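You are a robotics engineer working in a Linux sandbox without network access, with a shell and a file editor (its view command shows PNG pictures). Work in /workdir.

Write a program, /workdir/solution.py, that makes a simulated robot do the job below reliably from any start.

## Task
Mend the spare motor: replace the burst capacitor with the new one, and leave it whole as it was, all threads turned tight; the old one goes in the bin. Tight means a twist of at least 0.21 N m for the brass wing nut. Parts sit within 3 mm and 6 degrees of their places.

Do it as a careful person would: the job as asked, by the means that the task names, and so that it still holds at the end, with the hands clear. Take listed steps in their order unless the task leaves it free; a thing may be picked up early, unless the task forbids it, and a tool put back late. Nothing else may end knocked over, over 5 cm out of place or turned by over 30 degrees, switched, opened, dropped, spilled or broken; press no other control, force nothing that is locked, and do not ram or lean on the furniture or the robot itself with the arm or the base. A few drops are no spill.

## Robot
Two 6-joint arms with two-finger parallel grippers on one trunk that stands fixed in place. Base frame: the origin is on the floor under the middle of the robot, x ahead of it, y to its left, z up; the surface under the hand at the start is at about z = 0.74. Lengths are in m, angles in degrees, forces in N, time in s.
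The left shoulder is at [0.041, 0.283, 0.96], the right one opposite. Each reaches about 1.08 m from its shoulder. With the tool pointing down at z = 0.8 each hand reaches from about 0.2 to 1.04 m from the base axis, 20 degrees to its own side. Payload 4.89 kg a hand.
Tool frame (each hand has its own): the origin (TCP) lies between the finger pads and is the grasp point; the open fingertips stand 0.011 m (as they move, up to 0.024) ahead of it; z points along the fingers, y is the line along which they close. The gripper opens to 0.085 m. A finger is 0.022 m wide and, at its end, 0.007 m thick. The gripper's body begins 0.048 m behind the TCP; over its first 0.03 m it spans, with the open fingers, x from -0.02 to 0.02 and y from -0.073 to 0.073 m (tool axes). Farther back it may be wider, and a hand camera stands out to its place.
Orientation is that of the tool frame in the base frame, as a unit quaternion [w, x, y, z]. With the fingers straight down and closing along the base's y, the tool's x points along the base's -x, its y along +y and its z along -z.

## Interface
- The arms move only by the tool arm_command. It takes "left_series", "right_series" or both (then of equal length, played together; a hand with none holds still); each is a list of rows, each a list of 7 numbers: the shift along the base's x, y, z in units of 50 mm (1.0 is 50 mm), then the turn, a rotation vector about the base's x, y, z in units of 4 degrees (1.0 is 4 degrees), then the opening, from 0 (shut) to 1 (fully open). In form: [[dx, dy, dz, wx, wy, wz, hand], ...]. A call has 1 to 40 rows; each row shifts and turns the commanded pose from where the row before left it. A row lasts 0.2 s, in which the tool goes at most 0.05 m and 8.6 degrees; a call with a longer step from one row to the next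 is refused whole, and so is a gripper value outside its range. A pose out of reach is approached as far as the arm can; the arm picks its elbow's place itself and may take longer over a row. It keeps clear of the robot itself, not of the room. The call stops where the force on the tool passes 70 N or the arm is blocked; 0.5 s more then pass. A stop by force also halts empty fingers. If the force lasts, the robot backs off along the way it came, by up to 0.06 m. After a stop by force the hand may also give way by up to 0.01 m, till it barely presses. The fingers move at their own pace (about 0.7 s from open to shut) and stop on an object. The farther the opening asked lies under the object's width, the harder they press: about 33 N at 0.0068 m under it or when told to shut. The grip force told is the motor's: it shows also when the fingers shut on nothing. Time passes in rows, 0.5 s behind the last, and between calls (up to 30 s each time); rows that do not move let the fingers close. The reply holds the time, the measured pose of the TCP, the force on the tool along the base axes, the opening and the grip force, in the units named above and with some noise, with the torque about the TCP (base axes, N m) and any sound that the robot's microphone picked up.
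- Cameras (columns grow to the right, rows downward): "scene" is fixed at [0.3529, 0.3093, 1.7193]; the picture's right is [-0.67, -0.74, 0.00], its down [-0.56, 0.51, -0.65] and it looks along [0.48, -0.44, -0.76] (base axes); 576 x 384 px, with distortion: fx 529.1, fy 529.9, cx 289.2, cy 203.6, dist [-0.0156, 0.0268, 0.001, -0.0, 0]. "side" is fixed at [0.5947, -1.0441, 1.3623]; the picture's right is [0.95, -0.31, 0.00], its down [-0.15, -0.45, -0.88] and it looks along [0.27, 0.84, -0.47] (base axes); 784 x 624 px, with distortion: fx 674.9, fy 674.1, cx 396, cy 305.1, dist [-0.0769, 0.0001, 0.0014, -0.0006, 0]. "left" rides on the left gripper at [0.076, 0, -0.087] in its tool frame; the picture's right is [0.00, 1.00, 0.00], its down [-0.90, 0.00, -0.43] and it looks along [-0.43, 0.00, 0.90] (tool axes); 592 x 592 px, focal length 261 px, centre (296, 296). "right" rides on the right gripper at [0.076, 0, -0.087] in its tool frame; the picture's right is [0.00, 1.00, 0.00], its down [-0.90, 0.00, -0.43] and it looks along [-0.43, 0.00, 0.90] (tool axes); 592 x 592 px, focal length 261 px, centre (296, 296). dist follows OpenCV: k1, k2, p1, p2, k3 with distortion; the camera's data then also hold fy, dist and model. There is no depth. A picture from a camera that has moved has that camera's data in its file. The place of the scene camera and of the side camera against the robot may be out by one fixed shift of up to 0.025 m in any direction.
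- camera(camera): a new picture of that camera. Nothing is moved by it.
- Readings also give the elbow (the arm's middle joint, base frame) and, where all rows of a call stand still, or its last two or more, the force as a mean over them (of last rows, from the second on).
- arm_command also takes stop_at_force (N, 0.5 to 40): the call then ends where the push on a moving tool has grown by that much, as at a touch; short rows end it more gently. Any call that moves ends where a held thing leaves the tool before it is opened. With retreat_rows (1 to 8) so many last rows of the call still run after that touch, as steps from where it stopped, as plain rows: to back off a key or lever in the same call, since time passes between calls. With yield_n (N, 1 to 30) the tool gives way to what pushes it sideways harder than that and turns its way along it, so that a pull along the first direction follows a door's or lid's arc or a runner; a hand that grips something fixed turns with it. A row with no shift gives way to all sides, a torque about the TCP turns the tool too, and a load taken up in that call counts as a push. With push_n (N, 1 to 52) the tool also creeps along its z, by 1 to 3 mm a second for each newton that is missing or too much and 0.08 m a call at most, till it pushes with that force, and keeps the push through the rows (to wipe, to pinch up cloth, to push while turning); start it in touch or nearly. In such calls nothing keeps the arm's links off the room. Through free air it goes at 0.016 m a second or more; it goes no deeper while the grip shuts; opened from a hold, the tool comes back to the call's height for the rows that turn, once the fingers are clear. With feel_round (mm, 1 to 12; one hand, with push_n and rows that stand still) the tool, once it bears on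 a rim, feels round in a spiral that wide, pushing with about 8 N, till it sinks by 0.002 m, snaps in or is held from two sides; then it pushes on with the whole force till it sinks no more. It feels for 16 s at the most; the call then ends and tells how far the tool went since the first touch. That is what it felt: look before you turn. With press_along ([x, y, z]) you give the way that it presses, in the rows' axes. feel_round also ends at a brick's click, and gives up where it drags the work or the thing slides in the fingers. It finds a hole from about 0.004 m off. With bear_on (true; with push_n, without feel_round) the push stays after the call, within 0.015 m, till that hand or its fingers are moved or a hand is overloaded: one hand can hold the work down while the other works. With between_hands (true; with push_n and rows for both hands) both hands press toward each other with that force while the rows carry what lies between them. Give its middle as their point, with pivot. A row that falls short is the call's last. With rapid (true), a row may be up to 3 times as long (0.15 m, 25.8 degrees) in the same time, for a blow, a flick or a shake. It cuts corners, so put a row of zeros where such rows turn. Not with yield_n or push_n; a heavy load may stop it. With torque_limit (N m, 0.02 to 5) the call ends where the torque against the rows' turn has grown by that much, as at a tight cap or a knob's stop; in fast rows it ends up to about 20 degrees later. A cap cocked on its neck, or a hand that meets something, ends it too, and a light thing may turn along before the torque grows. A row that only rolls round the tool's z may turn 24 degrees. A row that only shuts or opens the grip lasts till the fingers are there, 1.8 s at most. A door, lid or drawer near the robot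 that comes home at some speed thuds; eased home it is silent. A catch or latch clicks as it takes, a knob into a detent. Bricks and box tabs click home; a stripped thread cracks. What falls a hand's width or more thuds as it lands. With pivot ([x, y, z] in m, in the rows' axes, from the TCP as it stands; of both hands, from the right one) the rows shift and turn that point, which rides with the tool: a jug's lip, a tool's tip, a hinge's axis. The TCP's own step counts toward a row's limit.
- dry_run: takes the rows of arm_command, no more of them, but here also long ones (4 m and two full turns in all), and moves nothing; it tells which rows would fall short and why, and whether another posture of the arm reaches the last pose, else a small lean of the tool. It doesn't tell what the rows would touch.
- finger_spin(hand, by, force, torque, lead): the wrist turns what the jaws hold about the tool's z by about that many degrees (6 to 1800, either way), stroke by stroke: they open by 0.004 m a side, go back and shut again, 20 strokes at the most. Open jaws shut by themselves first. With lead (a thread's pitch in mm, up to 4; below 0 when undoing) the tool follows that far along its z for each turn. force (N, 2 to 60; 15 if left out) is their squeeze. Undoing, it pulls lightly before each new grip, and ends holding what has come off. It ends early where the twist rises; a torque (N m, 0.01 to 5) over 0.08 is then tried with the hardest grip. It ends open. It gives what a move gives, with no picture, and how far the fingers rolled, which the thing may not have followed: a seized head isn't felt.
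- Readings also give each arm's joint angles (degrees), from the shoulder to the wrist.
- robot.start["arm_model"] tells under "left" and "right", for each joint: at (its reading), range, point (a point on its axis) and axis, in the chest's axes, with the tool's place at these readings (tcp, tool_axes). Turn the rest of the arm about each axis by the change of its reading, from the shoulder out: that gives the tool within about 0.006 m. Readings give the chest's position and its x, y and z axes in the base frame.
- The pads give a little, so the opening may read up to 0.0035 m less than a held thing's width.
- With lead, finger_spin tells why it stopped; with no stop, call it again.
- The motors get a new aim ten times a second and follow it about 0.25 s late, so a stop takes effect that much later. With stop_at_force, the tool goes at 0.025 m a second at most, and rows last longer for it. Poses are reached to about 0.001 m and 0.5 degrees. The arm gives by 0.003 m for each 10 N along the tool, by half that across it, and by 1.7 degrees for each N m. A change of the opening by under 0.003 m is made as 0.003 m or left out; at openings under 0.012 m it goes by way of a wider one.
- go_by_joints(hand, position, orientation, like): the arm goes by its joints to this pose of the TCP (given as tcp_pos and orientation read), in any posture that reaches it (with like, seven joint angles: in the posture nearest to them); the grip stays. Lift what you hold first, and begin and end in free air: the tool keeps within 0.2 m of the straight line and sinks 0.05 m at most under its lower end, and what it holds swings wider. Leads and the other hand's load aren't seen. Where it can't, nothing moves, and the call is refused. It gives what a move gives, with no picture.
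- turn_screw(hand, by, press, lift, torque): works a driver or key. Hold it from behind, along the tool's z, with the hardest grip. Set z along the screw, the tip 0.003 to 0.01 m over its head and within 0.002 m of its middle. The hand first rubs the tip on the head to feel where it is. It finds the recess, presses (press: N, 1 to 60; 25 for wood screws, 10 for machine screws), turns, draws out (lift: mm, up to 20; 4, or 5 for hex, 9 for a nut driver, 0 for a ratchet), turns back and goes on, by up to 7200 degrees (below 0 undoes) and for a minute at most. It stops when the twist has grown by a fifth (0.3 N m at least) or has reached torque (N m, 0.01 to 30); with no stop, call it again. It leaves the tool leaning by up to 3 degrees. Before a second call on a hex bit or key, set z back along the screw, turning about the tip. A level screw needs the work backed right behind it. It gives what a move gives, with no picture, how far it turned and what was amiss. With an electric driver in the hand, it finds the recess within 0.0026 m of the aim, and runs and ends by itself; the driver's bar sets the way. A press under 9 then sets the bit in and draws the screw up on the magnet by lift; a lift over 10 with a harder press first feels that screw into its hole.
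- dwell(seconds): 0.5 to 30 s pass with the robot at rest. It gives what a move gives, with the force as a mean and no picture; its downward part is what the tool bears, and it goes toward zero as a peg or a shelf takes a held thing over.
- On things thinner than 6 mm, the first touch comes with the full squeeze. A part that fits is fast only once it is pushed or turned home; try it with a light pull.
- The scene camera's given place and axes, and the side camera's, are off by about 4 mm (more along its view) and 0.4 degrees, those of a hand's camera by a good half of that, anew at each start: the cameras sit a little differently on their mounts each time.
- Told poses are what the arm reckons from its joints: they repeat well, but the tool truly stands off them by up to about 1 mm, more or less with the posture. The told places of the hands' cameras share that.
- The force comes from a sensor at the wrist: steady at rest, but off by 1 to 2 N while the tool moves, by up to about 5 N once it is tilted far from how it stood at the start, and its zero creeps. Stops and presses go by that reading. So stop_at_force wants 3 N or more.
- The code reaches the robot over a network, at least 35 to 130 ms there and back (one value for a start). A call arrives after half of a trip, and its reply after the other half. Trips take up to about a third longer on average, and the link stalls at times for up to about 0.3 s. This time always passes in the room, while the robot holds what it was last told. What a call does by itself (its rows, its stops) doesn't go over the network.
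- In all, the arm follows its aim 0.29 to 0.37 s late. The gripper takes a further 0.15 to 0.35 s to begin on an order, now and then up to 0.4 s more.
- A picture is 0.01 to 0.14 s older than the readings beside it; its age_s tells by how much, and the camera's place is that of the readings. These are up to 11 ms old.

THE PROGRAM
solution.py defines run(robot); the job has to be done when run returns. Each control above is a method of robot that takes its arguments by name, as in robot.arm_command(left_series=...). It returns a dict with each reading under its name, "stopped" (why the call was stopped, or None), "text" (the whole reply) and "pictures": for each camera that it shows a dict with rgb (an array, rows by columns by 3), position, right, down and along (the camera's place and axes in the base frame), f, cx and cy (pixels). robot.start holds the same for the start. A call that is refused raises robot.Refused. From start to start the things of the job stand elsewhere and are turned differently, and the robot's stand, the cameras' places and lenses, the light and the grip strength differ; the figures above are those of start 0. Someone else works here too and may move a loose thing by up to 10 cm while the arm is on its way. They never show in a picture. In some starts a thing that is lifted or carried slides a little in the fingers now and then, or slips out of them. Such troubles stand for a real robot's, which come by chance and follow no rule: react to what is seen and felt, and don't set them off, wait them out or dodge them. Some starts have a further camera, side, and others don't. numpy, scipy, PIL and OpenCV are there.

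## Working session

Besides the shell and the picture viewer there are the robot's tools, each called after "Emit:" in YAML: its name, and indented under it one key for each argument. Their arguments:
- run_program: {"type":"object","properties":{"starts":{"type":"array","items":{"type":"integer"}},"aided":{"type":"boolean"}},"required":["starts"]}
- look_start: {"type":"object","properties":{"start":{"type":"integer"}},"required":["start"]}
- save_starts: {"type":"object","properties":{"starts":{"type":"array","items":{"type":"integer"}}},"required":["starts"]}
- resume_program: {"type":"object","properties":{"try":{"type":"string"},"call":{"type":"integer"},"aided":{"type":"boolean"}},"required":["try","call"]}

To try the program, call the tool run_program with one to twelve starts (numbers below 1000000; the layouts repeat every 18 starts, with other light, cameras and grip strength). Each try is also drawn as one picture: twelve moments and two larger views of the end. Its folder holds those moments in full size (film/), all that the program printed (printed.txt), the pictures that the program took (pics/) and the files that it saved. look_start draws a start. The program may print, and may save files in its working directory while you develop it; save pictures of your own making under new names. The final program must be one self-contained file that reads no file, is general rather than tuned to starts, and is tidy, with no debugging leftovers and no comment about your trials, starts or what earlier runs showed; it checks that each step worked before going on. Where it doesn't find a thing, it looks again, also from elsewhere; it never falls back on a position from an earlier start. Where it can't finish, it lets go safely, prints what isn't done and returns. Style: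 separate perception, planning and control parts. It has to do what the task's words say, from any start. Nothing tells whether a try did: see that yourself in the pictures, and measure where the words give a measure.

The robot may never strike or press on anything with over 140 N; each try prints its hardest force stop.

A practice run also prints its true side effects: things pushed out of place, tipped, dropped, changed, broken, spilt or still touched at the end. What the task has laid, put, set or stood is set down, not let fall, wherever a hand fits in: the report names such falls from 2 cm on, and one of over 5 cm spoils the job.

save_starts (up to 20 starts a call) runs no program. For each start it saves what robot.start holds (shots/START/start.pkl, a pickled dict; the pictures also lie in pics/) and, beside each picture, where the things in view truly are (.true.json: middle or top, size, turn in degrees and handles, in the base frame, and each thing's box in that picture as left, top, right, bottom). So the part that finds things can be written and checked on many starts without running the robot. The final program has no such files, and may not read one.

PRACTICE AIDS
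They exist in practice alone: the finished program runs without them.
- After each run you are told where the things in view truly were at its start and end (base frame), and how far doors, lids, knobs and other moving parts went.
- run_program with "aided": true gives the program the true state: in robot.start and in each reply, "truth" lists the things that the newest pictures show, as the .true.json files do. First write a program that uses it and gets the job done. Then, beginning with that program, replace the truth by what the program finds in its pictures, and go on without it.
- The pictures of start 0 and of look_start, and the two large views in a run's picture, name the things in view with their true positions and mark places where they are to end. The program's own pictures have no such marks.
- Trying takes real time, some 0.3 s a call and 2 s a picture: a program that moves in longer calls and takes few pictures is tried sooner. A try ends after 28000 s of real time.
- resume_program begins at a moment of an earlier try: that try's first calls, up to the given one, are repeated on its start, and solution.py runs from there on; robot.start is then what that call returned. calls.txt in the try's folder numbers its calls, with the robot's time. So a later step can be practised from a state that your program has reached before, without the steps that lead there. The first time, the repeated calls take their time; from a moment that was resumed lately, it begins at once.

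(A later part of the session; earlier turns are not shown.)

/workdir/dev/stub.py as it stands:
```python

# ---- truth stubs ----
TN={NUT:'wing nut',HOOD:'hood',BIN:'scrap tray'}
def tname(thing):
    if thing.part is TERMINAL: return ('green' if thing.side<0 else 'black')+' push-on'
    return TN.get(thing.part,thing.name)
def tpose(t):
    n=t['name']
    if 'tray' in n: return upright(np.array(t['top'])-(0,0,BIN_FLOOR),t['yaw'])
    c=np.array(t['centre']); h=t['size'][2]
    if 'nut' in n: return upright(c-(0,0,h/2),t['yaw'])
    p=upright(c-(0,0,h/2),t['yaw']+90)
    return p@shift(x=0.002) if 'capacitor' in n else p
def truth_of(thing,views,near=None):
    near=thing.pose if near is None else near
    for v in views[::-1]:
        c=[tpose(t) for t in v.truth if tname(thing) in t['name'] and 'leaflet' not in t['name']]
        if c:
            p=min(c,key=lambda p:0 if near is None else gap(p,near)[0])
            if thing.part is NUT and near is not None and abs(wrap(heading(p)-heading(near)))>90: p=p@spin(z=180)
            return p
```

```bash
cd /workdir && grep -h -E ' plug>(insert|press|lift|take>set|let_go)| unplug>lift' runs/016_start0/log.txt runs/016_start5/log.txt | cut -c1-200 | head -40; grep -h -E 'seat_new>insert|fit_hood>insert' runs/01[67]*/log.txt | cut -c1-215 | head -30
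```

```text
346 r unplug>lift>follow p=[ 855.  -112.2  907. ] e=[ 0.  -0.2  0. ] yaw=90.1 lean=[0.1 0.1] F=[0.1, -0.1, 0.2] Mz=-0.02 w=10.1 g=32.7 ['pop'] 
374 r unplug>lift>follow p=[855.1 -88.1 906.8] e=[ 0.1 -0.1 -0.2] yaw=-89.8 lean=[ 0.  -0.2] F=[-0.3, -0.3, -0.1] Mz=-0.01 w=10.1 g=33.1 ['pop'] 
527 r plug>take>set_jaws p=[ 864.  -231.8  797.5] e=[0.  0.2 0.5] yaw=104.6 lean=[-0.2  0.1] F=[0.0, 0.0, 0.9] Mz=0.03 w=10.1 g=33.1  
529 r plug>lift>follow p=[ 863.8 -231.7  817.1] e=[-0.2  0.3  0.1] yaw=104.6 lean=[-0.2  0.1] F=[-0.1, 0.1, -0.4] Mz=0.0 w=10.1 g=33.0  
540 r plug>insert>lower p=[ 855.2 -111.5  891.2] e=[0. 0. 0.] yaw=89.6 lean=[-0.2  0.1] F=[-0.2, -0.2, 0.8] Mz=0.01 w=10.1 g=33.0  stopped in row 6 (right hand): the force on the tool changed by as mu
543 r plug>press p=[ 855.3 -111.3  890.9] e=[0. 0. 0.] yaw=89.6 lean=[-0.2 -0.2] F=[-3.0, -0.7, 19.6] Mz=0.01 w=10.1 g=32.9  
545 r plug>press p=[ 855.  -111.4  889.8] e=[0. 0. 0.] yaw=89.6 lean=[-0.2 -0.2] F=[-8.0, -1.0, 30.5] Mz=0.01 w=10.1 g=32.4 ['snap'] 
548 r plug>let_go>set_jaws p=[ 855.  -111.4  889.9] e=[0.  0.  0.1] yaw=89.6 lean=[-0.2 -0.2] F=[-0.3, -0.3, 0.6] Mz=0.01 w=30.0 g=0.1  
550 r plug>let_go p=[ 855.2 -112.   913.2] e=[  0.2  -0.6 -16.7] yaw=89.6 lean=[-0.6  0. ] F=[-0.2, 0.0, -0.2] Mz=-0.01 w=30.0 g=0.2  
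581 r plug>take>settle p=[839.3  31.1 797.2] e=[0.3 0.1 0.2] yaw=-110.0 lean=[-0.   0.3] F=[-0.1, -0.1, 0.6] Mz=0.01 w=30.0 g=0.0  
583 r plug>take>set_jaws p=[839.3  31.1 797.2] e=[0.3 0.1 0.2] yaw=-110.0 lean=[-0.   0.3] F=[-0.2, 0.1, 0.8] Mz=0.02 w=10.1 g=32.4  
585 r plug>lift>follow p=[839.5  31.2 817.3] e=[0.5 0.2 0.3] yaw=-110.0 lean=[-0.   0.3] F=[-0.1, 0.3, -0.4] Mz=-0.01 w=10.1 g=33.1  
595 r plug>insert>lower p=[855.  -88.5 890.9] e=[0. 0. 0.] yaw=-89.8 lean=[-0.   0.2] F=[0.6, -0.5, 0.4] Mz=0.03 w=10.1 g=32.8  stopped in row 7 (right hand): the force on the tool changed by as much 
597 r plug>press p=[855.  -88.9 889.2] e=[0. 0. 0.] yaw=-89.8 lean=[-0.1  0.1] F=[-4.6, -5.2, 19.6] Mz=0.02 w=10.1 g=32.8 ['snap'] 
600 r plug>let_go>set_jaws p=[854.9 -89.  889.3] e=[-0.1 -0.1  0.1] yaw=-89.8 lean=[-0.1  0.1] F=[-0.2, -0.1, 0.3] Mz=0.03 w=30.0 g=0.0  
602 r plug>let_go p=[854.8 -87.8 917.7] e=[ -0.1   1.2 -11.6] yaw=-89.8 lean=[-0.1  0.1] F=[0.2, 0.0, -0.1] Mz=0.0 w=30.0 g=0.1  
358 r unplug>lift>follow p=[805.6 -11.6 907. ] e=[0.6 0.4 0. ] yaw=90.1 lean=[-0.1  0.1] F=[-0.6, 0.1, -0.6] Mz=-0.03 w=9.9 g=31.7 ['pop'] 
392 l unplug>lift>follow p=[805.5  12.  906.9] e=[ 0.5 -0.  -0.1] yaw=-89.7 lean=[ 0.  -0.2] F=[1.1, -0.4, -0.4] Mz=-0.01 w=9.9 g=32.1 ['pop'] 
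562 r plug>take>settle p=[ 817.9 -129.3  797. ] e=[-0.1 -0.3  0. ] yaw=102.8 lean=[-0.   0.3] F=[-0.4, 1.0, 1.0] Mz=-0.01 w=30.4 g=0.0  
563 r plug>take>set_jaws p=[ 817.9 -129.3  797. ] e=[-0.1 -0.3  0. ] yaw=102.8 lean=[-0.1  0.4] F=[-0.5, 0.8, 1.0] Mz=-0.02 w=9.9 g=32.0  
565 r plug>lift>follow p=[ 817.8 -129.3  816.8] e=[-0.2 -0.3 -0.2] yaw=102.8 lean=[-0.   0.3] F=[-0.3, 0.3, 0.1] Mz=-0.03 w=9.9 g=31.6  
575 r plug>insert>lower p=[804.6 -12.1 889.5] e=[0. 0. 0.] yaw=89.9 lean=[-0.3  0.5] F=[-0.2, 0.6, 1.5] Mz=0.0 w=9.9 g=31.5  stopped in row 7 (right hand): the force on the tool changed by as much as 
578 r plug>press p=[805.6 -10.4 888.4] e=[0. 0. 0.] yaw=90.0 lean=[-0.2  0. ] F=[0.0, 2.7, 19.7] Mz=-0.02 w=9.9 g=31.8 ['snap'] 
580 r plug>let_go>set_jaws p=[805.6 -10.3 888.5] e=[0.  0.1 0.1] yaw=90.0 lean=[-0.2  0. ] F=[-0.9, 0.1, 1.0] Mz=-0.02 w=30.0 g=0.2  
582 r plug>let_go p=[805.  -12.2 916.7] e=[ -0.6  -1.9 -11.8] yaw=90.0 lean=[-0.2  0.7] F=[-0.4, 0.4, -0.1] Mz=-0.03 w=30.0 g=0.0  
606 l plug>take>settle p=[811.8 130.7 796.5] e=[-0.2 -0.3 -0.5] yaw=-105.8 lean=[-0.2  0. ] F=[0.1, -0.9, -1.2] Mz=0.02 w=30.0 g=0.0  
608 l plug>take>set_jaws p=[810.9 131.2 796.5] e=[-1.1  0.2 -0.5] yaw=-105.8 lean=[-0.2  0. ] F=[0.2, -1.3, -0.4] Mz=0.02 w=9.9 g=31.9  
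610 l plug>lift>follow p=[810.9 131.1 816.2] e=[-1.1  0.1 -0.8] yaw=-105.8 lean=[-0.2  0. ] F=[0.5, -0.9, -2.2] Mz=-0.01 w=9.9 g=31.9  
621 l plug>insert>lower p=[805.   11.  891.7] e=[0. 0. 0.] yaw=-89.7 lean=[-0.4 -0.1] F=[1.8, -2.1, -0.7] Mz=0.0 w=9.9 g=32.3  stopped in row 7 (left hand): the force on the tool changed by as much as
624 l plug>press p=[805.1  10.2 888.8] e=[0. 0. 0.] yaw=-89.7 lean=[-0.5 -0.5] F=[3.2, -4.3, 20.2] Mz=0.01 w=9.9 g=31.9 ['snap'] 
626 l plug>let_go>set_jaws p=[805.1  10.2 888.8] e=[0. 0. 0.] yaw=-89.7 lean=[-0.5 -0.5] F=[0.1, -1.6, -0.6] Mz=0.01 w=30.0 g=0.0  
628 l plug>let_go p=[804.1  11.4 916.8] e=[ -1.    1.2 -12. ] yaw=-89.7 lean=[-0.2 -0.2] F=[0.6, -0.2, -1.9] Mz=-0.01 w=30.0 g=0.1  
496 r seat_new>insert>lower p=[ 855.5 -100.1  847.9] e=[ 0.  -0.4  3.1] yaw=89.8 lean=[-0.4  0.1] F=[-1.5, -0.7, 4.2] Mz=0.02 w=44.8 g=33.0  
636 r fit_hood>insert>lower p=[ 855.1 -100.1  919.7] e=[ 0.3 -0.2  1.7] yaw=0.0 lean=[-0.2 -0.2] F=[0.4, -0.4, 3.8] Mz=0.03 w=24.1 g=32.6  
502 r seat_new>insert>lower p=[854.9  -1.  847.9] e=[0.3 0.1 2.8] yaw=90.2 lean=[ 8.3 -0.1] F=[-0.1, 0.2, 5.0] Mz=0.01 w=44.9 g=32.3  
651 l fit_hood>insert>lower p=[854.4   0.8 919.2] e=[1.1 0.3 3. ] yaw=-0.1 lean=[-0.  -8.3] F=[-0.8, 2.3, 3.2] Mz=-0.03 w=24.1 g=33.0  
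530 r seat_new>insert>lower p=[854.7  48.8 848.5] e=[ 0.3 -0.1  2.8] yaw=60.2 lean=[ 7.4 -4.1] F=[-1.0, -0.1, 3.3] Mz=0.0 w=44.9 g=36.8  
681 l fit_hood>insert>lower p=[854.2  49.7 919.2] e=[ 0.6 -0.3  1.5] yaw=-0.2 lean=[-0. -8.] F=[-0.6, 0.2, 1.7] Mz=0.0 w=24.0 g=37.4  
518 r seat_new>insert>lower p=[805.3   0.3 848.5] e=[0.5 0.5 3.4] yaw=90.3 lean=[0.2 0.1] F=[-0.8, -0.2, 5.0] Mz=0.0 w=44.8 g=31.8  
672 r fit_hood>insert>lower p=[804.3  -0.4 919.9] e=[-0.8 -0.2  2.7] yaw=-0.2 lean=[ 0.5 -0.1] F=[-1.4, -0.7, 4.7] Mz=0.04 w=23.9 g=32.0  
510 r seat_new>insert>lower p=[756.  -99.4 868.7] e=[0. 0. 0.] yaw=-90.4 lean=[-0.3  0.3] F=[0.0, 1.2, -1.1] Mz=-0.09 w=44.7 g=40.2  stopped in row 8 (right hand): the force on the tool changed by as much as was ask
522 r seat_new>insert>press p=[754.1 -99.6 849.1] e=[0. 0. 0.] yaw=-91.9 lean=[-0.9 -1.2] F=[0.2, 0.2, 0.8] Mz=-0.01 w=44.7 g=41.1  stopped in row 3 (right hand): it sank and bears again, or is held from two sides; 
523 r seat_new>insert>lower p=[754.2 -99.6 849.1] e=[0. 0. 0.] yaw=-91.9 lean=[-0.9 -1. ] F=[0.1, 1.0, -0.3] Mz=0.01 w=44.7 g=40.3  stopped in row 2 (right hand): the force on the tool changed by as much as was aske
672 r fit_hood>insert>lower p=[ 754.7 -100.1  919.6] e=[0. 0. 0.] yaw=0.2 lean=[ 0.1 -0.2] F=[-1.0, 0.1, -0.4] Mz=0.03 w=23.9 g=40.6  stopped in row 9 (right hand): the force on the tool changed by as much as was as
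575 r seat_new>insert>lower p=[ 855.8 -100.2  874.1] e=[0. 0. 0.] yaw=89.8 lean=[0.  0.2] F=[-0.4, -0.2, -1.4] Mz=0.0 w=44.8 g=39.0  stopped in row 6 (right hand): the force on the tool changed by as much as was ask
594 r seat_new>insert>press p=[ 856.3 -103.3  848.6] e=[0. 0. 0.] yaw=88.9 lean=[2.4 0.6] F=[-4.8, 11.6, 7.9] Mz=0.06 w=44.8 g=38.2  
595 r seat_new>insert>lower p=[ 856.1 -103.2  848.5] e=[-0.2  0.1  3.7] yaw=88.9 lean=[2.4 0.5] F=[-5.4, 12.0, 12.8] Mz=0.04 w=44.8 g=38.6  
519 r seat_new>insert>lower p=[804.9  -0.4 848.1] e=[0.1 0.  3.1] yaw=90.5 lean=[ 0.  -0.2] F=[-1.4, -0.9, 4.5] Mz=0.01 w=44.8 g=40.5  
492 r seat_new>insert>lower p=[ 854.8 -150.1  848. ] e=[ 0.3 -0.2  2.4] yaw=-90.2 lean=[-0.4  0.1] F=[1.6, 1.2, 3.1] Mz=0.02 w=44.9 g=40.1  
519 r seat_new>insert>lower p=[755.2 -50.7 848.1] e=[-0.1 -0.5  2.4] yaw=89.4 lean=[-0.1 -0.1] F=[-1.8, -0.8, 5.6] Mz=0.05 w=44.9 g=43.2  
502 r seat_new>insert>lower p=[805.4 -99.9 848.2] e=[-0.1  0.1  3.5] yaw=90.3 lean=[-0.2  0.1] F=[-2.3, -0.5, 5.1] Mz=0.03 w=44.8 g=33.4  
534 r seat_new>insert>lower p=[855.1  48.5 847.7] e=[ 0.2 -0.2  2.9] yaw=60.0 lean=[ 6.8 -4.3] F=[-1.0, 0.0, 2.4] Mz=0.0 w=44.9 g=36.8  
544 r seat_new>insert>lower p=[755.5  -0.7 848.5] e=[0. 0. 0.] yaw=-90.2 lean=[0.3 0.3] F=[2.6, -1.0, 1.9] Mz=-0.02 w=44.7 g=35.1  stopped in row 13 (right hand): the force on the tool changed by as much as was aske
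474 r seat_new>insert>lower p=[ 754.9 -149.9  848.3] e=[-0.2 -0.1  3. ] yaw=-89.8 lean=[ 0.2 -0.2] F=[-1.0, -0.2, 5.2] Mz=0.0 w=44.7 g=42.0  
512 r seat_new>insert>lower p=[755.1 -50.1 873.4] e=[0. 0. 0.] yaw=89.8 lean=[ 0.2 -0. ] F=[-1.0, -0.9, -0.6] Mz=0.02 w=44.8 g=38.6  stopped in row 6 (right hand): the force on the tool changed by as much as was ask
531 r seat_new>insert>press p=[754.6 -50.2 847.6] e=[0. 0. 0.] yaw=89.5 lean=[ 0.4 -0.6] F=[-0.3, 0.8, 3.4] Mz=0.01 w=44.8 g=38.6  
532 r seat_new>insert>lower p=[754.5 -50.3 847.6] e=[-0.1 -0.1  3. ] yaw=89.5 lean=[ 0.5 -0.7] F=[0.0, 0.1, 9.2] Mz=0.01 w=44.8 g=38.3  
489 r seat_new>insert>lower p=[ 805.4 -100.6  847.9] e=[0. 0. 0.] yaw=-90.1 lean=[0.1 0.1] F=[0.4, -0.2, 0.3] Mz=0.03 w=44.7 g=32.4  stopped in row 13 (right hand): the force on the tool changed by as much as was as
508 r seat_new>insert>lower p=[ 755.2 -101.2  848.1] e=[ 0.8 -0.7  3.3] yaw=-89.8 lean=[ 0.1 -0.1] F=[1.8, -0.5, 3.7] Mz=0.02 w=44.7 g=41.0  
508 r seat_new>insert>lower p=[755.1 -50.1 848.1] e=[0. 0. 0.] yaw=89.9 lean=[ 0.2 -0. ] F=[0.5, 0.4, 1.3] Mz=0.03 w=44.7 g=36.4  stopped in row 13 (right hand): the force on the tool changed by as much as was asked
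```

```bash
cd /workdir && cat build.sh && wc -l src/* dev/* && cat src/a_base.py
```

```text
#!/bin/bash
# build.sh [stub|dev|final]
cd /workdir
case $1 in
stub) cat src/[a-y]_*.py dev/stub.py dev/stub2.py dev/hooks.py > solution.py;;
dev) cat src/[a-y]_*.py dev/stub.py dev/hooks.py $2 > solution.py;;
*) cat src/[a-y]_*.py > solution.py;;
esac
python -m py_compile solution.py && wc -l solution.py
   199 src/a_base.py
   250 src/b_fit.py
    76 src/c_models.py
   212 src/d_find.py
   290 src/e_plan.py
   105 src/f_hand.py
   410 src/g_job.py
    26 dev/common.py
    28 dev/data.py
    19 dev/fit0.py
    34 dev/fit1.py
    45 dev/hooks.py
    40 dev/plan_test.py
    21 dev/stub.py
    24 dev/stub2.py
     9 dev/t1.py
    14 dev/t10.py
    29 dev/t11.py
     6 dev/t12.py
    18 dev/t13.py
    21 dev/t14.py
     6 dev/t15.py
    10 dev/t2.py
    29 dev/t3.py
    34 dev/t4.py
     8 dev/t5.py
    47 dev/t6.py
    17 dev/t7.py
    26 dev/t8.py
     6 dev/t9.py
  2059 total
"""Replace the motor's start capacitor.

The job: take off two wing nuts, the hood and two push-on terminals, stand the burst
capacitor in the bin, seat the new one, and put everything back in reverse order.

Perception fits edge models of the parts to the hand cameras' pictures, planning picks
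hands, grasps and free places, and control makes the guarded moves.
Lengths are in metres, angles in degrees; a pose is a 4 x 4 matrix in the base frame.
"""
import functools
import itertools
from collections import namedtuple

import cv2
import numpy as np
from scipy.spatial import ConvexHull
from scipy.spatial.transform import Rotation

MM = 0.001


class Trouble(Exception):
    """A step did not work out."""


# ======================================================================================
# Poses
# ======================================================================================

def pose(xyz=(0, 0, 0), rot=None):
    result = np.eye(4)
    result[:3, 3] = xyz
    if rot is not None:
        result[:3, :3] = rot
    return result


def shift(x=0.0, y=0.0, z=0.0):
    return pose((x, y, z))


def spin(x=0.0, y=0.0, z=0.0):
    """The turn by this rotation vector."""
    return pose(rot=Rotation.from_rotvec([x, y, z], degrees=True).as_matrix())


def inverse(p):
    return pose(-p[:3, :3].T @ p[:3, 3], p[:3, :3].T)


def apply(p, points):
    return np.asarray(points, float) @ p[:3, :3].T + p[:3, 3]


def place(p):
    return p[:3, 3].copy()


def heading(p):
    """Where the pose's x axis points, seen from above."""
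    return np.degrees(np.arctan2(p[1, 0] - p[0, 1], p[0, 0] + p[1, 1]))


def tilt(p):
    return np.degrees(np.arccos(np.clip(p[2, 2], -1, 1)))


def upright(xyz, yaw=0.0):
    return pose(xyz) @ spin(z=yaw)


def raised(p, height):
    return shift(z=height) @ p


def wrap(angle, period=360.0):
    return (angle + period / 2) % period - period / 2


def gap(a, b):
    """Distance and angle between two poses."""
    turn = Rotation.from_matrix(a[:3, :3].T @ b[:3, :3]).magnitude()
    return np.linalg.norm(a[:3, 3] - b[:3, 3]), np.degrees(turn)


FINGERS_DOWN = spin(y=180)


# ======================================================================================
# The parts
# ======================================================================================
# Each part's frame lies in the middle of its foot. The unit's frame lies on the table
# under the capacitor, with x toward the motor; a fitted part's x points the same way.

TABLE_HEIGHT = 0.74     # roughly; the true height is measured
BOARD_TOP, CAPACITOR_SEAT, CUP_RIM = 0.020, 0.024, 0.049
TERMINAL_SEAT, TAB_TOP, TAB_Y = 0.1122, 0.122, 0.012
HOOD_SEAT, NUT_SEAT, STUD_TOP, STUD_Y = 0.108, 0.151, 0.163, 0.056
BIN_FLOOR, BIN_HEIGHT = 0.004, 0.05
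THREAD_PITCH = 1 * MM


class Block:
    """A box, or the upright cylinder inside it."""

    def __init__(self, low, high, is_round=False):
        self.low, self.high, self.is_round = np.minimum(low, high), np.maximum(low, high), is_round

    @classmethod
    def column(cls, radius, bottom, top, y=0.0):
        return cls((-radius, y - radius, bottom), (radius, y + radius, top), True)

    def distance(self, points):
        off, half = points - (self.low + self.high) / 2, (self.high - self.low) / 2
        out = np.abs(off) - half
        if self.is_round:
            out = np.c_[np.hypot(off[:, 0], off[:, 1]) - half[0], out[:, 2]]
        return np.linalg.norm(np.maximum(out, 0), axis=1) + np.minimum(out.max(1), 0)


class Part:
    """A kind of part: its shape, and how the jaws take it.

    depth is how far it has to rise to come free of its seat. The point at grip_height on its
    axis comes grip_depth ahead of the TCP. yaws and leans map the possible turns of the hand
    to how unwelcome they are.
    """

    def __init__(self, blocks, depth=0.0, width=0.0, opening=0.0, grip_height=0.0, grip_depth=0.0,
                 yaws=None, leans=None, least_room=3 * MM):
        self.blocks, self.depth, self.width, self.opening = blocks, depth, width, opening
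        self.grip_height, self.grip_depth = grip_height, grip_depth
        self.yaws, self.leans, self.least_room = yaws, leans, least_room

    def grasps(self):
        """(cost, pose of the tool in the part's frame), the plainest first."""
        options = sorted((a + b, yaw, lean) for yaw, a in self.yaws.items() for lean, b in self.leans.items())
        for cost, yaw, lean in options:
            yield cost, upright((0, 0, self.grip_height), yaw) @ spin(y=-lean) @ FINGERS_DOWN @ shift(z=-self.grip_depth)


NUT = Part([Block.column(0.0065, 0, 0.008), Block((-0.015, -0.0015, 0.003), (0.015, 0.0015, 0.018))],
           depth=STUD_TOP - NUT_SEAT, width=0.0125, opening=0.04, grip_height=0.006, grip_depth=0.020,
           yaws={0: 0, 180: 0}, leans={0: 0}, least_room=0.5 * MM)
HOOD = Part([Block((-0.032, -0.074, 0), (0.032, 0.074, 0.043)), Block.column(0.012, 0.043, 0.066)],
            depth=STUD_TOP - HOOD_SEAT, width=0.024, opening=0.05, grip_height=0.058, grip_depth=0.014,
            yaws={0: 0, 20: 3, -20: 3, 45: 8, -45: 8, 90: 20, -90: 20, 180: 30}, leans={0: 0, 8: 4, 16: 10})
TERMINAL = Part([Block((-0.005, -0.006, 0), (0.005, 0.006, 0.026))],
                depth=TAB_TOP - TERMINAL_SEAT, width=0.010, opening=0.03, grip_height=0.019, grip_depth=0.017,
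                yaws={90: 0, -90: 0}, leans={0: 0, 6: 4, -6: 4, 12: 10, -12: 10, 18: 20, -18: 20})
CAPACITOR = Part([Block.column(0.0225, 0, 0.089), Block((-0.001, -0.015, 0.089), (0.001, 0.015, 0.098))],
                 depth=CUP_RIM - CAPACITOR_SEAT, width=0.045, opening=0.062, grip_height=0.076, grip_depth=0.008,
                 yaws={yaw: abs(abs(yaw) - 90) / 10 for yaw in range(-180, 180, 15)},
                 leans={lean: abs(lean) / 2 for lean in range(-24, 25, 8)})
BIN = Part([Block((-0.075, side * 0.061, 0), (0.075, side * 0.065, BIN_HEIGHT)) for side in (-1, 1)]
           + [Block((side * 0.071, -0.065, 0), (side * 0.075, 0.065, BIN_HEIGHT)) for side in (-1, 1)])

TABLE = Block((-1, -1, -0.05), (1, 1, 0))
BOARD = Block((-0.05, -0.148, 0), (0.27, 0.148, BOARD_TOP))
MOTOR_BLOCKS = [
    TABLE,
    BOARD,
    Block((0.07, -0.045, 0), (0.11, 0.045, 0.135)),             # terminal box
    Block((0.105, -0.17, 0), (0.29, 0.14, 0.19)),               # motor
    Block.column(0.027, 0, CUP_RIM),
    *(Block.column(0.008, 0, NUT_SEAT - 0.003, y) for y in (-STUD_Y, STUD_Y)),
    *(Block.column(0.003, 0, STUD_TOP, y) for y in (-STUD_Y, STUD_Y)),
]
TERMINAL_ROOM = Block((-0.04, -0.165, 0.06), (0.07, 0.165, 0.1))     # where the hand parks the terminals


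def lead_block(side):
    """The room that a loose terminal's lead takes up."""
    return Block((0.045, side * 0.04, 0), (0.1, side * 0.13, 0.11))


class Thing:
    """One part on the bench. home is its seat on the unit; side is -1 on the right and 1 on the left."""

    def __init__(self, name, part, look, home=None, side=0):
        self.name, self.part, self.look, self.side = name, part, look, side
        self.home = self.pose = home
        self.has_fallen = False

    @property
    def height(self):
        """How far it is above its seat."""
        return self.pose[2, 3] - self.home[2, 3]

    @property
    def at_home(self):
        """Whether it is on its seat, all the way down or not."""
        if self.home is None or self.pose is None:
            return False
        return np.hypot(*(self.pose - self.home)[:2, 3]) < 5 * MM and -5 * MM < self.height < self.part.depth


Load = namedtuple("Load", "thing grip")    # grip: the thing's pose in the tool's frame
```

```bash
cd /workdir && cat src/b_fit.py src/c_models.py
```

```text
# ======================================================================================
# Perception: pictures, shapes, and fitting the one to the other
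# ======================================================================================

CAMERA_MOUNT = pose((0.0756, 0, -0.087)) @ spin(y=-25.5) @ spin(z=90)


def finger_tip(opening):
    """How far the fingertips stand ahead of the TCP; they draw back as the jaws open."""
    return np.interp(opening, [0, 0.02, 0.04, 0.06, 0.085], [0.024, 0.0237, 0.022, 0.0185, 0.011])


def corners(low, high):
    return np.array(list(itertools.product(*zip(low, high))), float)


def sample(image, pixels):
    """The image's values at an array of pixel positions."""
    flat = np.clip(pixels, -9, 9999).astype(np.float32).reshape(-1, 2)
    width = int(np.sqrt(len(flat))) + 1
    rows = np.zeros((width * width, 2), np.float32)
    rows[:len(flat)] = flat
    values = cv2.remap(image, rows.reshape(width, width, 2), None, cv2.INTER_LINEAR, borderMode=cv2.BORDER_REPLICATE)
    return values.reshape((-1,) + image.shape[2:])[:len(flat)].reshape(pixels.shape[:-1] + image.shape[2:])


class View:
    """A hand camera's picture, with the poses that the hand and the camera had."""

    def __init__(self, picture, tool, mount, opening):
        self.rgb = np.ascontiguousarray(np.asarray(picture["rgb"])[:, :, :3])
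        self.focal = picture["f"]
        self.centre = np.array([picture["cx"], picture["cy"]]) - 0.5
        self.size = np.array(self.rgb.shape[1::-1])
        self.tool, self.camera, self.opening = tool, tool @ mount, opening
        self.eye = place(self.camera)
        self.clear = self._clear_of_gripper()
        red, self.level, blue = cv2.split(np.log(cv2.GaussianBlur(self.rgb.astype(np.float32), (0, 0), 0.6) + 8))
        self.red, self.blue = red - self.level, blue - self.level
        self._maps = {}

    def project(self, points):
        local = (np.asarray(points) - self.eye) @ self.camera[:3, :3]
        return local[..., :2] / np.maximum(local[..., 2:], 0.005) * self.focal + self.centre

    def shows(self, pixels):
        """1 where a pixel lies in the picture and is not covered by the gripper, else 0."""
        return sample(self.clear, pixels)

    def likeness(self, pixels, colour):
        """From 0 to 1, how well the picture has that colour there."""
        if colour not in self._maps:
            self._maps[colour] = np.clip(0.5 + colour(self.red, self.blue, self.level) / 0.12, 0, 1)
        return sample(self._maps[colour], pixels)

    def contrast(self, pixels, normals, blur):
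        """The squared colour gradient across the given direction, less that along it."""
        if blur not in self._maps:
            smooth = cv2.GaussianBlur(np.log(self.rgb.astype(np.float32) + 25), (0, 0), blur)
            du, dv = (cv2.Scharr(smooth, cv2.CV_32F, *d) / 32 for d in ((1, 0), (0, 1)))
            self._maps[blur] = np.dstack([(du * du - dv * dv).mean(2), 2 * (du * dv).mean(2)])
        tensor = sample(self._maps[blur], pixels)
        nu, nv = normals[..., 0], normals[..., 1]
        return np.maximum(tensor[..., 0] * (nu * nu - nv * nv) + tensor[..., 1] * 2 * nu * nv, 0)

    def _clear_of_gripper(self):
        half, tip = self.opening / 2, finger_tip(self.opening)
        blocks = [corners((-0.02, -0.038, -0.085), (0.036, 0.038, -0.058))]
        for side in (-1, 1):
            pad = corners((-0.0115, side * (half - 0.0003), tip - 0.038), (0.0115, side * (half + 0.008), tip))
            back = corners((-0.008, side * (half + 0.007), tip - 0.038), (0.008, side * (half + 0.015), tip - 0.004))
            joint = corners((-0.006, side * half, tip - 0.05), (0.02, side * (half + 0.03), tip - 0.036))
            root = corners((-0.006, side * 0.02, -0.085), (0.02, side * 0.075, -0.062))
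            blocks += [pad, back, np.vstack([joint, root])]
        mask = np.zeros(self.size[::-1], np.uint8)
        mask[2:-2, 2:-2] = 1
        for block in blocks:
            pixels = np.clip(self.project(apply(self.tool, block)), -2000, 2000)
            cv2.fillConvexPoly(mask, cv2.convexHull(np.rint(pixels).astype(np.int32)), 0)
        return mask.astype(np.float32)


def line(a, b, step):
    """Edge points between two ends: rows of a point and a direction."""
    a, b = np.array(a, float), np.array(b, float)
    length = np.linalg.norm(b - a)
    count = max(round(length / step), 1)
    along = (np.arange(count)[:, None] + 0.5) / count
    return np.hstack([a + along * (b - a), np.tile((b - a) / length, (count, 1))])


def circle(radius, z, x=0.0, y=0.0, sides=32):
    angle = np.linspace(0, 2 * np.pi, sides, endpoint=False)
    return np.c_[x + radius * np.cos(angle), y + radius * np.sin(angle), np.full(sides, z)]


def lathe(*profile, **options):
    """The corners of a round body, from (radius, height) pairs."""
    return np.vstack([circle(radius, z, **options) for radius, z in profile])


def loop(points):
    return list(zip(points, np.roll(points, -1, 0)))


class Solid:
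    """A convex body, given by its corners."""

    def __init__(self, points, step):
        hull = ConvexHull(points)
        self.planes = np.unique(hull.equations.round(7), axis=0)
        rows = []
        for face, neighbours in enumerate(hull.neighbors):
            for k, other in enumerate(neighbours):
                normals = hull.equations[[face, other], :3]
                if face < other and normals[0] @ normals[1] < 0.9999:
                    edge = line(*hull.points[np.delete(hull.simplices[face], k)], step)
                    rows.append(np.hstack([edge, np.tile(normals.ravel(), (len(edge), 1))]))
        self.edges, self.first, self.second = np.split(np.vstack(rows), [6, 9], axis=1)
        self.sharp = (self.first * self.second).sum(1) < 0.5

    def edges_from(self, eye):
        """Its outline and the sharp edges that face the eye."""
        first, second = (((eye - self.edges[:, :3]) * normal).sum(1) > 0 for normal in (self.first, self.second))
        return self.edges[(first != second) | (first & self.sharp)]

    def hides(self, points, eye):
        outside = points @ self.planes[:, :3].T + self.planes[:, 3] + 0.1 * MM
        nearing = -(eye - points) @ self.planes[:, :3].T
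        cuts = outside / np.where(np.abs(nearing) < 1e-12, 1e-12, nearing)
        return np.where(nearing >= 0, cuts, 0).max(1).clip(0) < np.where(nearing < 0, cuts, 1).min(1)


class Shape:
    """How a part looks: convex solids, lines drawn on them, and points that show its colour.

    All sizes are given in mm; step is the spacing of the points along the edges.
    """

    def __init__(self, solids, marks=(), core=(), step=1.5):
        self.solids = [Solid(np.array(points) * MM, step * MM) for points in solids]
        self.corners = np.vstack([np.zeros((0, 3)), *solids]) * MM
        self.marks = np.vstack([np.zeros((0, 6))] + [line(*np.array(ends) * MM, step * MM) for ends in marks])
        self.core = np.array(core, float).reshape(-1, 3) * MM

    def edges_from(self, eye):
        edges = np.vstack([self.marks] + [solid.edges_from(eye) for solid in self.solids])
        for solid in self.solids:
            edges = edges[~solid.hides(edges[:, :3], eye)]
        return edges


def edge_pixels(view, edges, where):
    """Pixels and unit normals of edge points, for one pose or a stack of poses."""
    turned = np.swapaxes(where[..., :3, :3], -1, -2)
    points = edges[:, :3] @ turned + where[..., None, :3, 3]
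    pixels = view.project(points)
    along = view.project(points + 0.1 * MM * edges[:, 3:] @ turned) - pixels
    along /= np.linalg.norm(along, axis=-1, keepdims=True) + 1e-9
    return pixels, np.stack([-along[..., 1], along[..., 0]], -1)


def edge_strength(contrast, blur):
    """From 0 on a plain surface to 1 on a clear edge."""
    return contrast / (contrast + (0.045 / (blur + 0.4)) ** 2)


def nearest_edges(view, pixels, normals, spread, blur=0.7):
    """For each of a shape's edge points: how far across it the picture's edge lies, and how surely."""
    offsets = np.arange(-np.ceil(2 * spread) - 1, np.ceil(2 * spread) + 1.1, 0.5)
    contrast = view.contrast(pixels[:, None] + offsets[:, None] * normals[:, None], normals[:, None], blur)
    before, here, after = np.sqrt(contrast[:, :-2]), np.sqrt(contrast[:, 1:-1]), np.sqrt(contrast[:, 2:])
    peak = (here >= before) & (here > after)
    across = offsets[1:-1] + peak * 0.25 * (after - before) / np.maximum(2 * here - before - after, 1e-9)
    weight = peak * edge_strength(contrast[:, 1:-1], blur) * np.exp(-0.5 * (across / spread) ** 2)
    total = weight.sum(1)
    return (weight * across).sum(1) / (total + 1e-9), np.minimum(total, 1)


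def fit_edges(shape, views, guess, slack, frame=None, reach=2.0, masked=True):
    """Pull a pose onto the pictures' edges. Returns it, and the share of the edges that were found.

    slack is how far it is expected to be off along and about the axes of the frame (its own, if
    none is given), and reach how many pixels that makes.
    """
    frame = guess if frame is None else frame
    slack = np.array(slack, float)
    free = np.flatnonzero(slack)

    def moved(change):
        return frame @ shift(*change[:3]) @ spin(*change[3:]) @ inverse(frame) @ guess

    change, found = np.zeros(6), 0.0
    for spread in [*np.geomspace(reach, 0.8, 7), 0.8, 0.8]:
        where = moved(change)
        probes = np.array([moved(change + 0.01 * slack * (np.arange(6) == k)) for k in free])
        normal, right = np.eye(len(free)), -change[free] / slack[free]
        hits = []
        for view in views:
            edges = shape.edges_from(apply(inverse(where), view.eye))
            if masked:
                edges = edges[view.shows(edge_pixels(view, edges, where)[0]) > 0.9]
            if len(edges) < 5:
                continue
            pixels, normals = edge_pixels(view, edges, where)
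            miss, trust = nearest_edges(view, pixels, normals, spread)
            slopes = 100 * ((edge_pixels(view, edges, probes)[0] - pixels) * normals).sum(-1)
            normal += (slopes * trust) @ slopes.T
            right += (slopes * trust) @ miss
            hits.append(trust)
        if not hits:
            return guess, 0.0
        change[free] += np.linalg.solve(normal, right) * slack[free]
        found = float(np.concatenate(hits).mean())
    return moved(change), found


def grid(spans, step):
    """Offsets in three directions, up to these spans."""
    axes = [np.arange(-round(span / step), round(span / step) + 1) * step for span in spans]
    return np.stack(np.meshgrid(*axes, indexing="ij"), -1).reshape(-1, 3)


def edge_match(shape, views, where, offsets, blur, masked=True):
    """How well the shape lies on the pictures' edges, shifted by each of the offsets."""
    middle = shift(*offsets.mean(0)) @ where
    total, count, whole = np.zeros(len(offsets)), np.zeros(len(offsets)), 0
    for view in views:
        edges = shape.edges_from(apply(inverse(middle), view.eye))
        edges = edges[::len(edges) // 120 + 1]
        normals = edge_pixels(view, edges, middle)[1]
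        pixels = view.project(apply(where, edges[:, :3]) + offsets[:, None])
        shown = view.shows(pixels) if masked else np.ones(pixels.shape[:2])
        total += (edge_strength(view.contrast(pixels, normals, blur), blur / 3) * shown).sum(1)
        count += shown.sum(1)
        whole = max(whole, len(edges))
    return total / (count + 0.1 * whole + 1)


def colour_match(shape, colour, views, where, offsets):
    """How much of the shape has the colour in the pictures, shifted by each of the offsets."""
    points = apply(where, shape.core) + offsets[:, None]
    total, count = np.zeros(len(offsets)), np.zeros(len(offsets))
    for view in views:
        pixels = view.project(points)
        shown = view.shows(pixels)
        total += (view.likeness(pixels, colour) * shown).sum(1)
        count += shown.sum(1)
    return total / np.maximum(count, 0.4 * len(shape.core))

# ======================================================================================
# Perception: what the parts look like
# ======================================================================================

PAD_LINES = [((-10.7, 42.6, -20), (-10.7, 42.6, 7)), ((-7, 42.6, 10.7), (7, 42.6, 10.7)),
             ((10.7, 44.2, -25), (10.7, 44.2, 7)), ((10.7, 49.6, -25), (10.7, 49.6, 7)),
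             ((10.7, 44, 8), (10.7, 49, 8)), ((10.7, 45, -26.25), (10.7, 49.5, -26.25))]
OPEN_PADS = Shape([], [np.array(ends) * (1, side, 1) for ends in PAD_LINES for side in (-1, 1)], step=0.8)

WING = [(4, 2), (11, 4.4), (14.5, 14.8), (12.8, 17.4), (11.5, 17.6), (8.5, 16.5), (4.7, 7)]
NUT_SHAPE = Shape(
    solids=[lathe((6.5, 0), (6.5, 7.7), sides=24)]
    + [[(side * x, y, z) for x, z in WING for y in (-1.5, 1.5)] for side in (-1, 1)],
    marks=loop(circle(3.2, 7.7, sides=16)),
    core=[*circle(4.8, 6, sides=8), *((side * x, 0, z) for side in (-1, 1) for x, z in ((8, 6), (10, 10), (12, 14)))],
    step=1)
HOOD_SHAPE = Shape(
    solids=[corners((-32, -74, 0), (32, 74, 42)), lathe((8.4, 42), (8.4, 50)), lathe((11.8, 50), (11.8, 63.5), (9, 66.3))],
    marks=loop(circle(3.6, 42, y=-56, sides=12)) + loop(circle(3.6, 42, y=56, sides=12))
    + loop([(-32, -35.6, 7.7), (-32, 35.6, 7.7), (-32, 35.6, 28.8), (-32, -35.6, 28.8)]),
    core=list(itertools.product((-26, 26), (-68, -42, 42, 68), (8, 39))), step=2)
TERMINAL_SHAPE = Shape(
    solids=[corners((-5.1, -5.7, 0), (5.1, 5.7, 25.6)), lathe((2.6, 5), (2.6, 10), x=6, sides=12)[:, ::-1]],
    core=[*itertools.product((-3.3, 3.3), (-4, 4), (2.5, 9, 16, 23)), (8, 0, 6), (12, 0, 6)], step=1)
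CAPACITOR_SHAPE = Shape(
    solids=[lathe((21, 0), (22.5, 2), (22.5, 86), (19.6, 88)), corners((-26.1, -2.8, 3.3), (-22, 2.8, 26.6)),
            corners((-0.4, 9, 88), (0.4, 15, 96.5)), corners((-0.4, -15, 88), (0.4, -9, 96.5))],
    marks=loop(circle(17.2, 88, sides=64)), core=lathe((17, 8), (17, 45), (17, 84), sides=6))
BIN_SHAPE = Shape(
    solids=[[(a * (x + dx), b * (y + dy), z) for x, y, z in ((71, 61, 0), (75, 65, 50))
             for dx, dy in ((0, -9), (-2.6, -2.6), (-9, 0)) for a in (-1, 1) for b in (-1, 1)]],
    core=list(itertools.product((-64, -30, 30, 64), (-54, 0, 54), (10, 46))), step=4)


# Colours are functions of log(red / green), log(blue / green) and log(green), positive where they apply.

def brass(red, blue, level):
    return np.minimum(-blue - 0.33, 0.55 - red)


def green(red, blue, level):
    return -red - 0.12


def black(red, blue, level):
    return np.maximum(0.24 - (red - blue), (4.0 - level) / 4)


def grey(red, blue, level):
    return 0.17 - (red - blue)


def grey_or_rust(red, blue, level):
    return np.maximum(grey(red, blue, level), np.minimum(-blue - 0.28, 0.6 - red))


def hood_paint(red, blue, level):
    return np.maximum(np.minimum(0.05 - red, -0.03 - red - blue), -blue - 0.6)


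def bin_paint(red, blue, level):
    return red - 0.47


# period is the turn after which a part looks the same, turn and step tell how finely to search
# for it, and falls are the ways in which it can lie when it has fallen over.
Look = namedtuple("Look", "shape colour period turn step falls", defaults=[()])
NUT_LOOK = Look(NUT_SHAPE, brass, 180, 6, MM,
                [spin(x=90) @ spin(z=roll) for roll in (0, -20, 20)] + [spin(x=117), spin(x=180)])
HOOD_LOOK = Look(HOOD_SHAPE, hood_paint, 360, 4, 2.5 * MM)
GREEN_TERMINAL_LOOK = Look(TERMINAL_SHAPE, green, 360, 20, 1.2 * MM)
BLACK_TERMINAL_LOOK = GREEN_TERMINAL_LOOK._replace(colour=black)
NEW_CAPACITOR_LOOK = Look(CAPACITOR_SHAPE, grey, 360, 360, 1.5 * MM, [spin(y=90)])
OLD_CAPACITOR_LOOK = NEW_CAPACITOR_LOOK._replace(colour=grey_or_rust)
BIN_LOOK = Look(BIN_SHAPE, bin_paint, 180, 5, 3 * MM)
```

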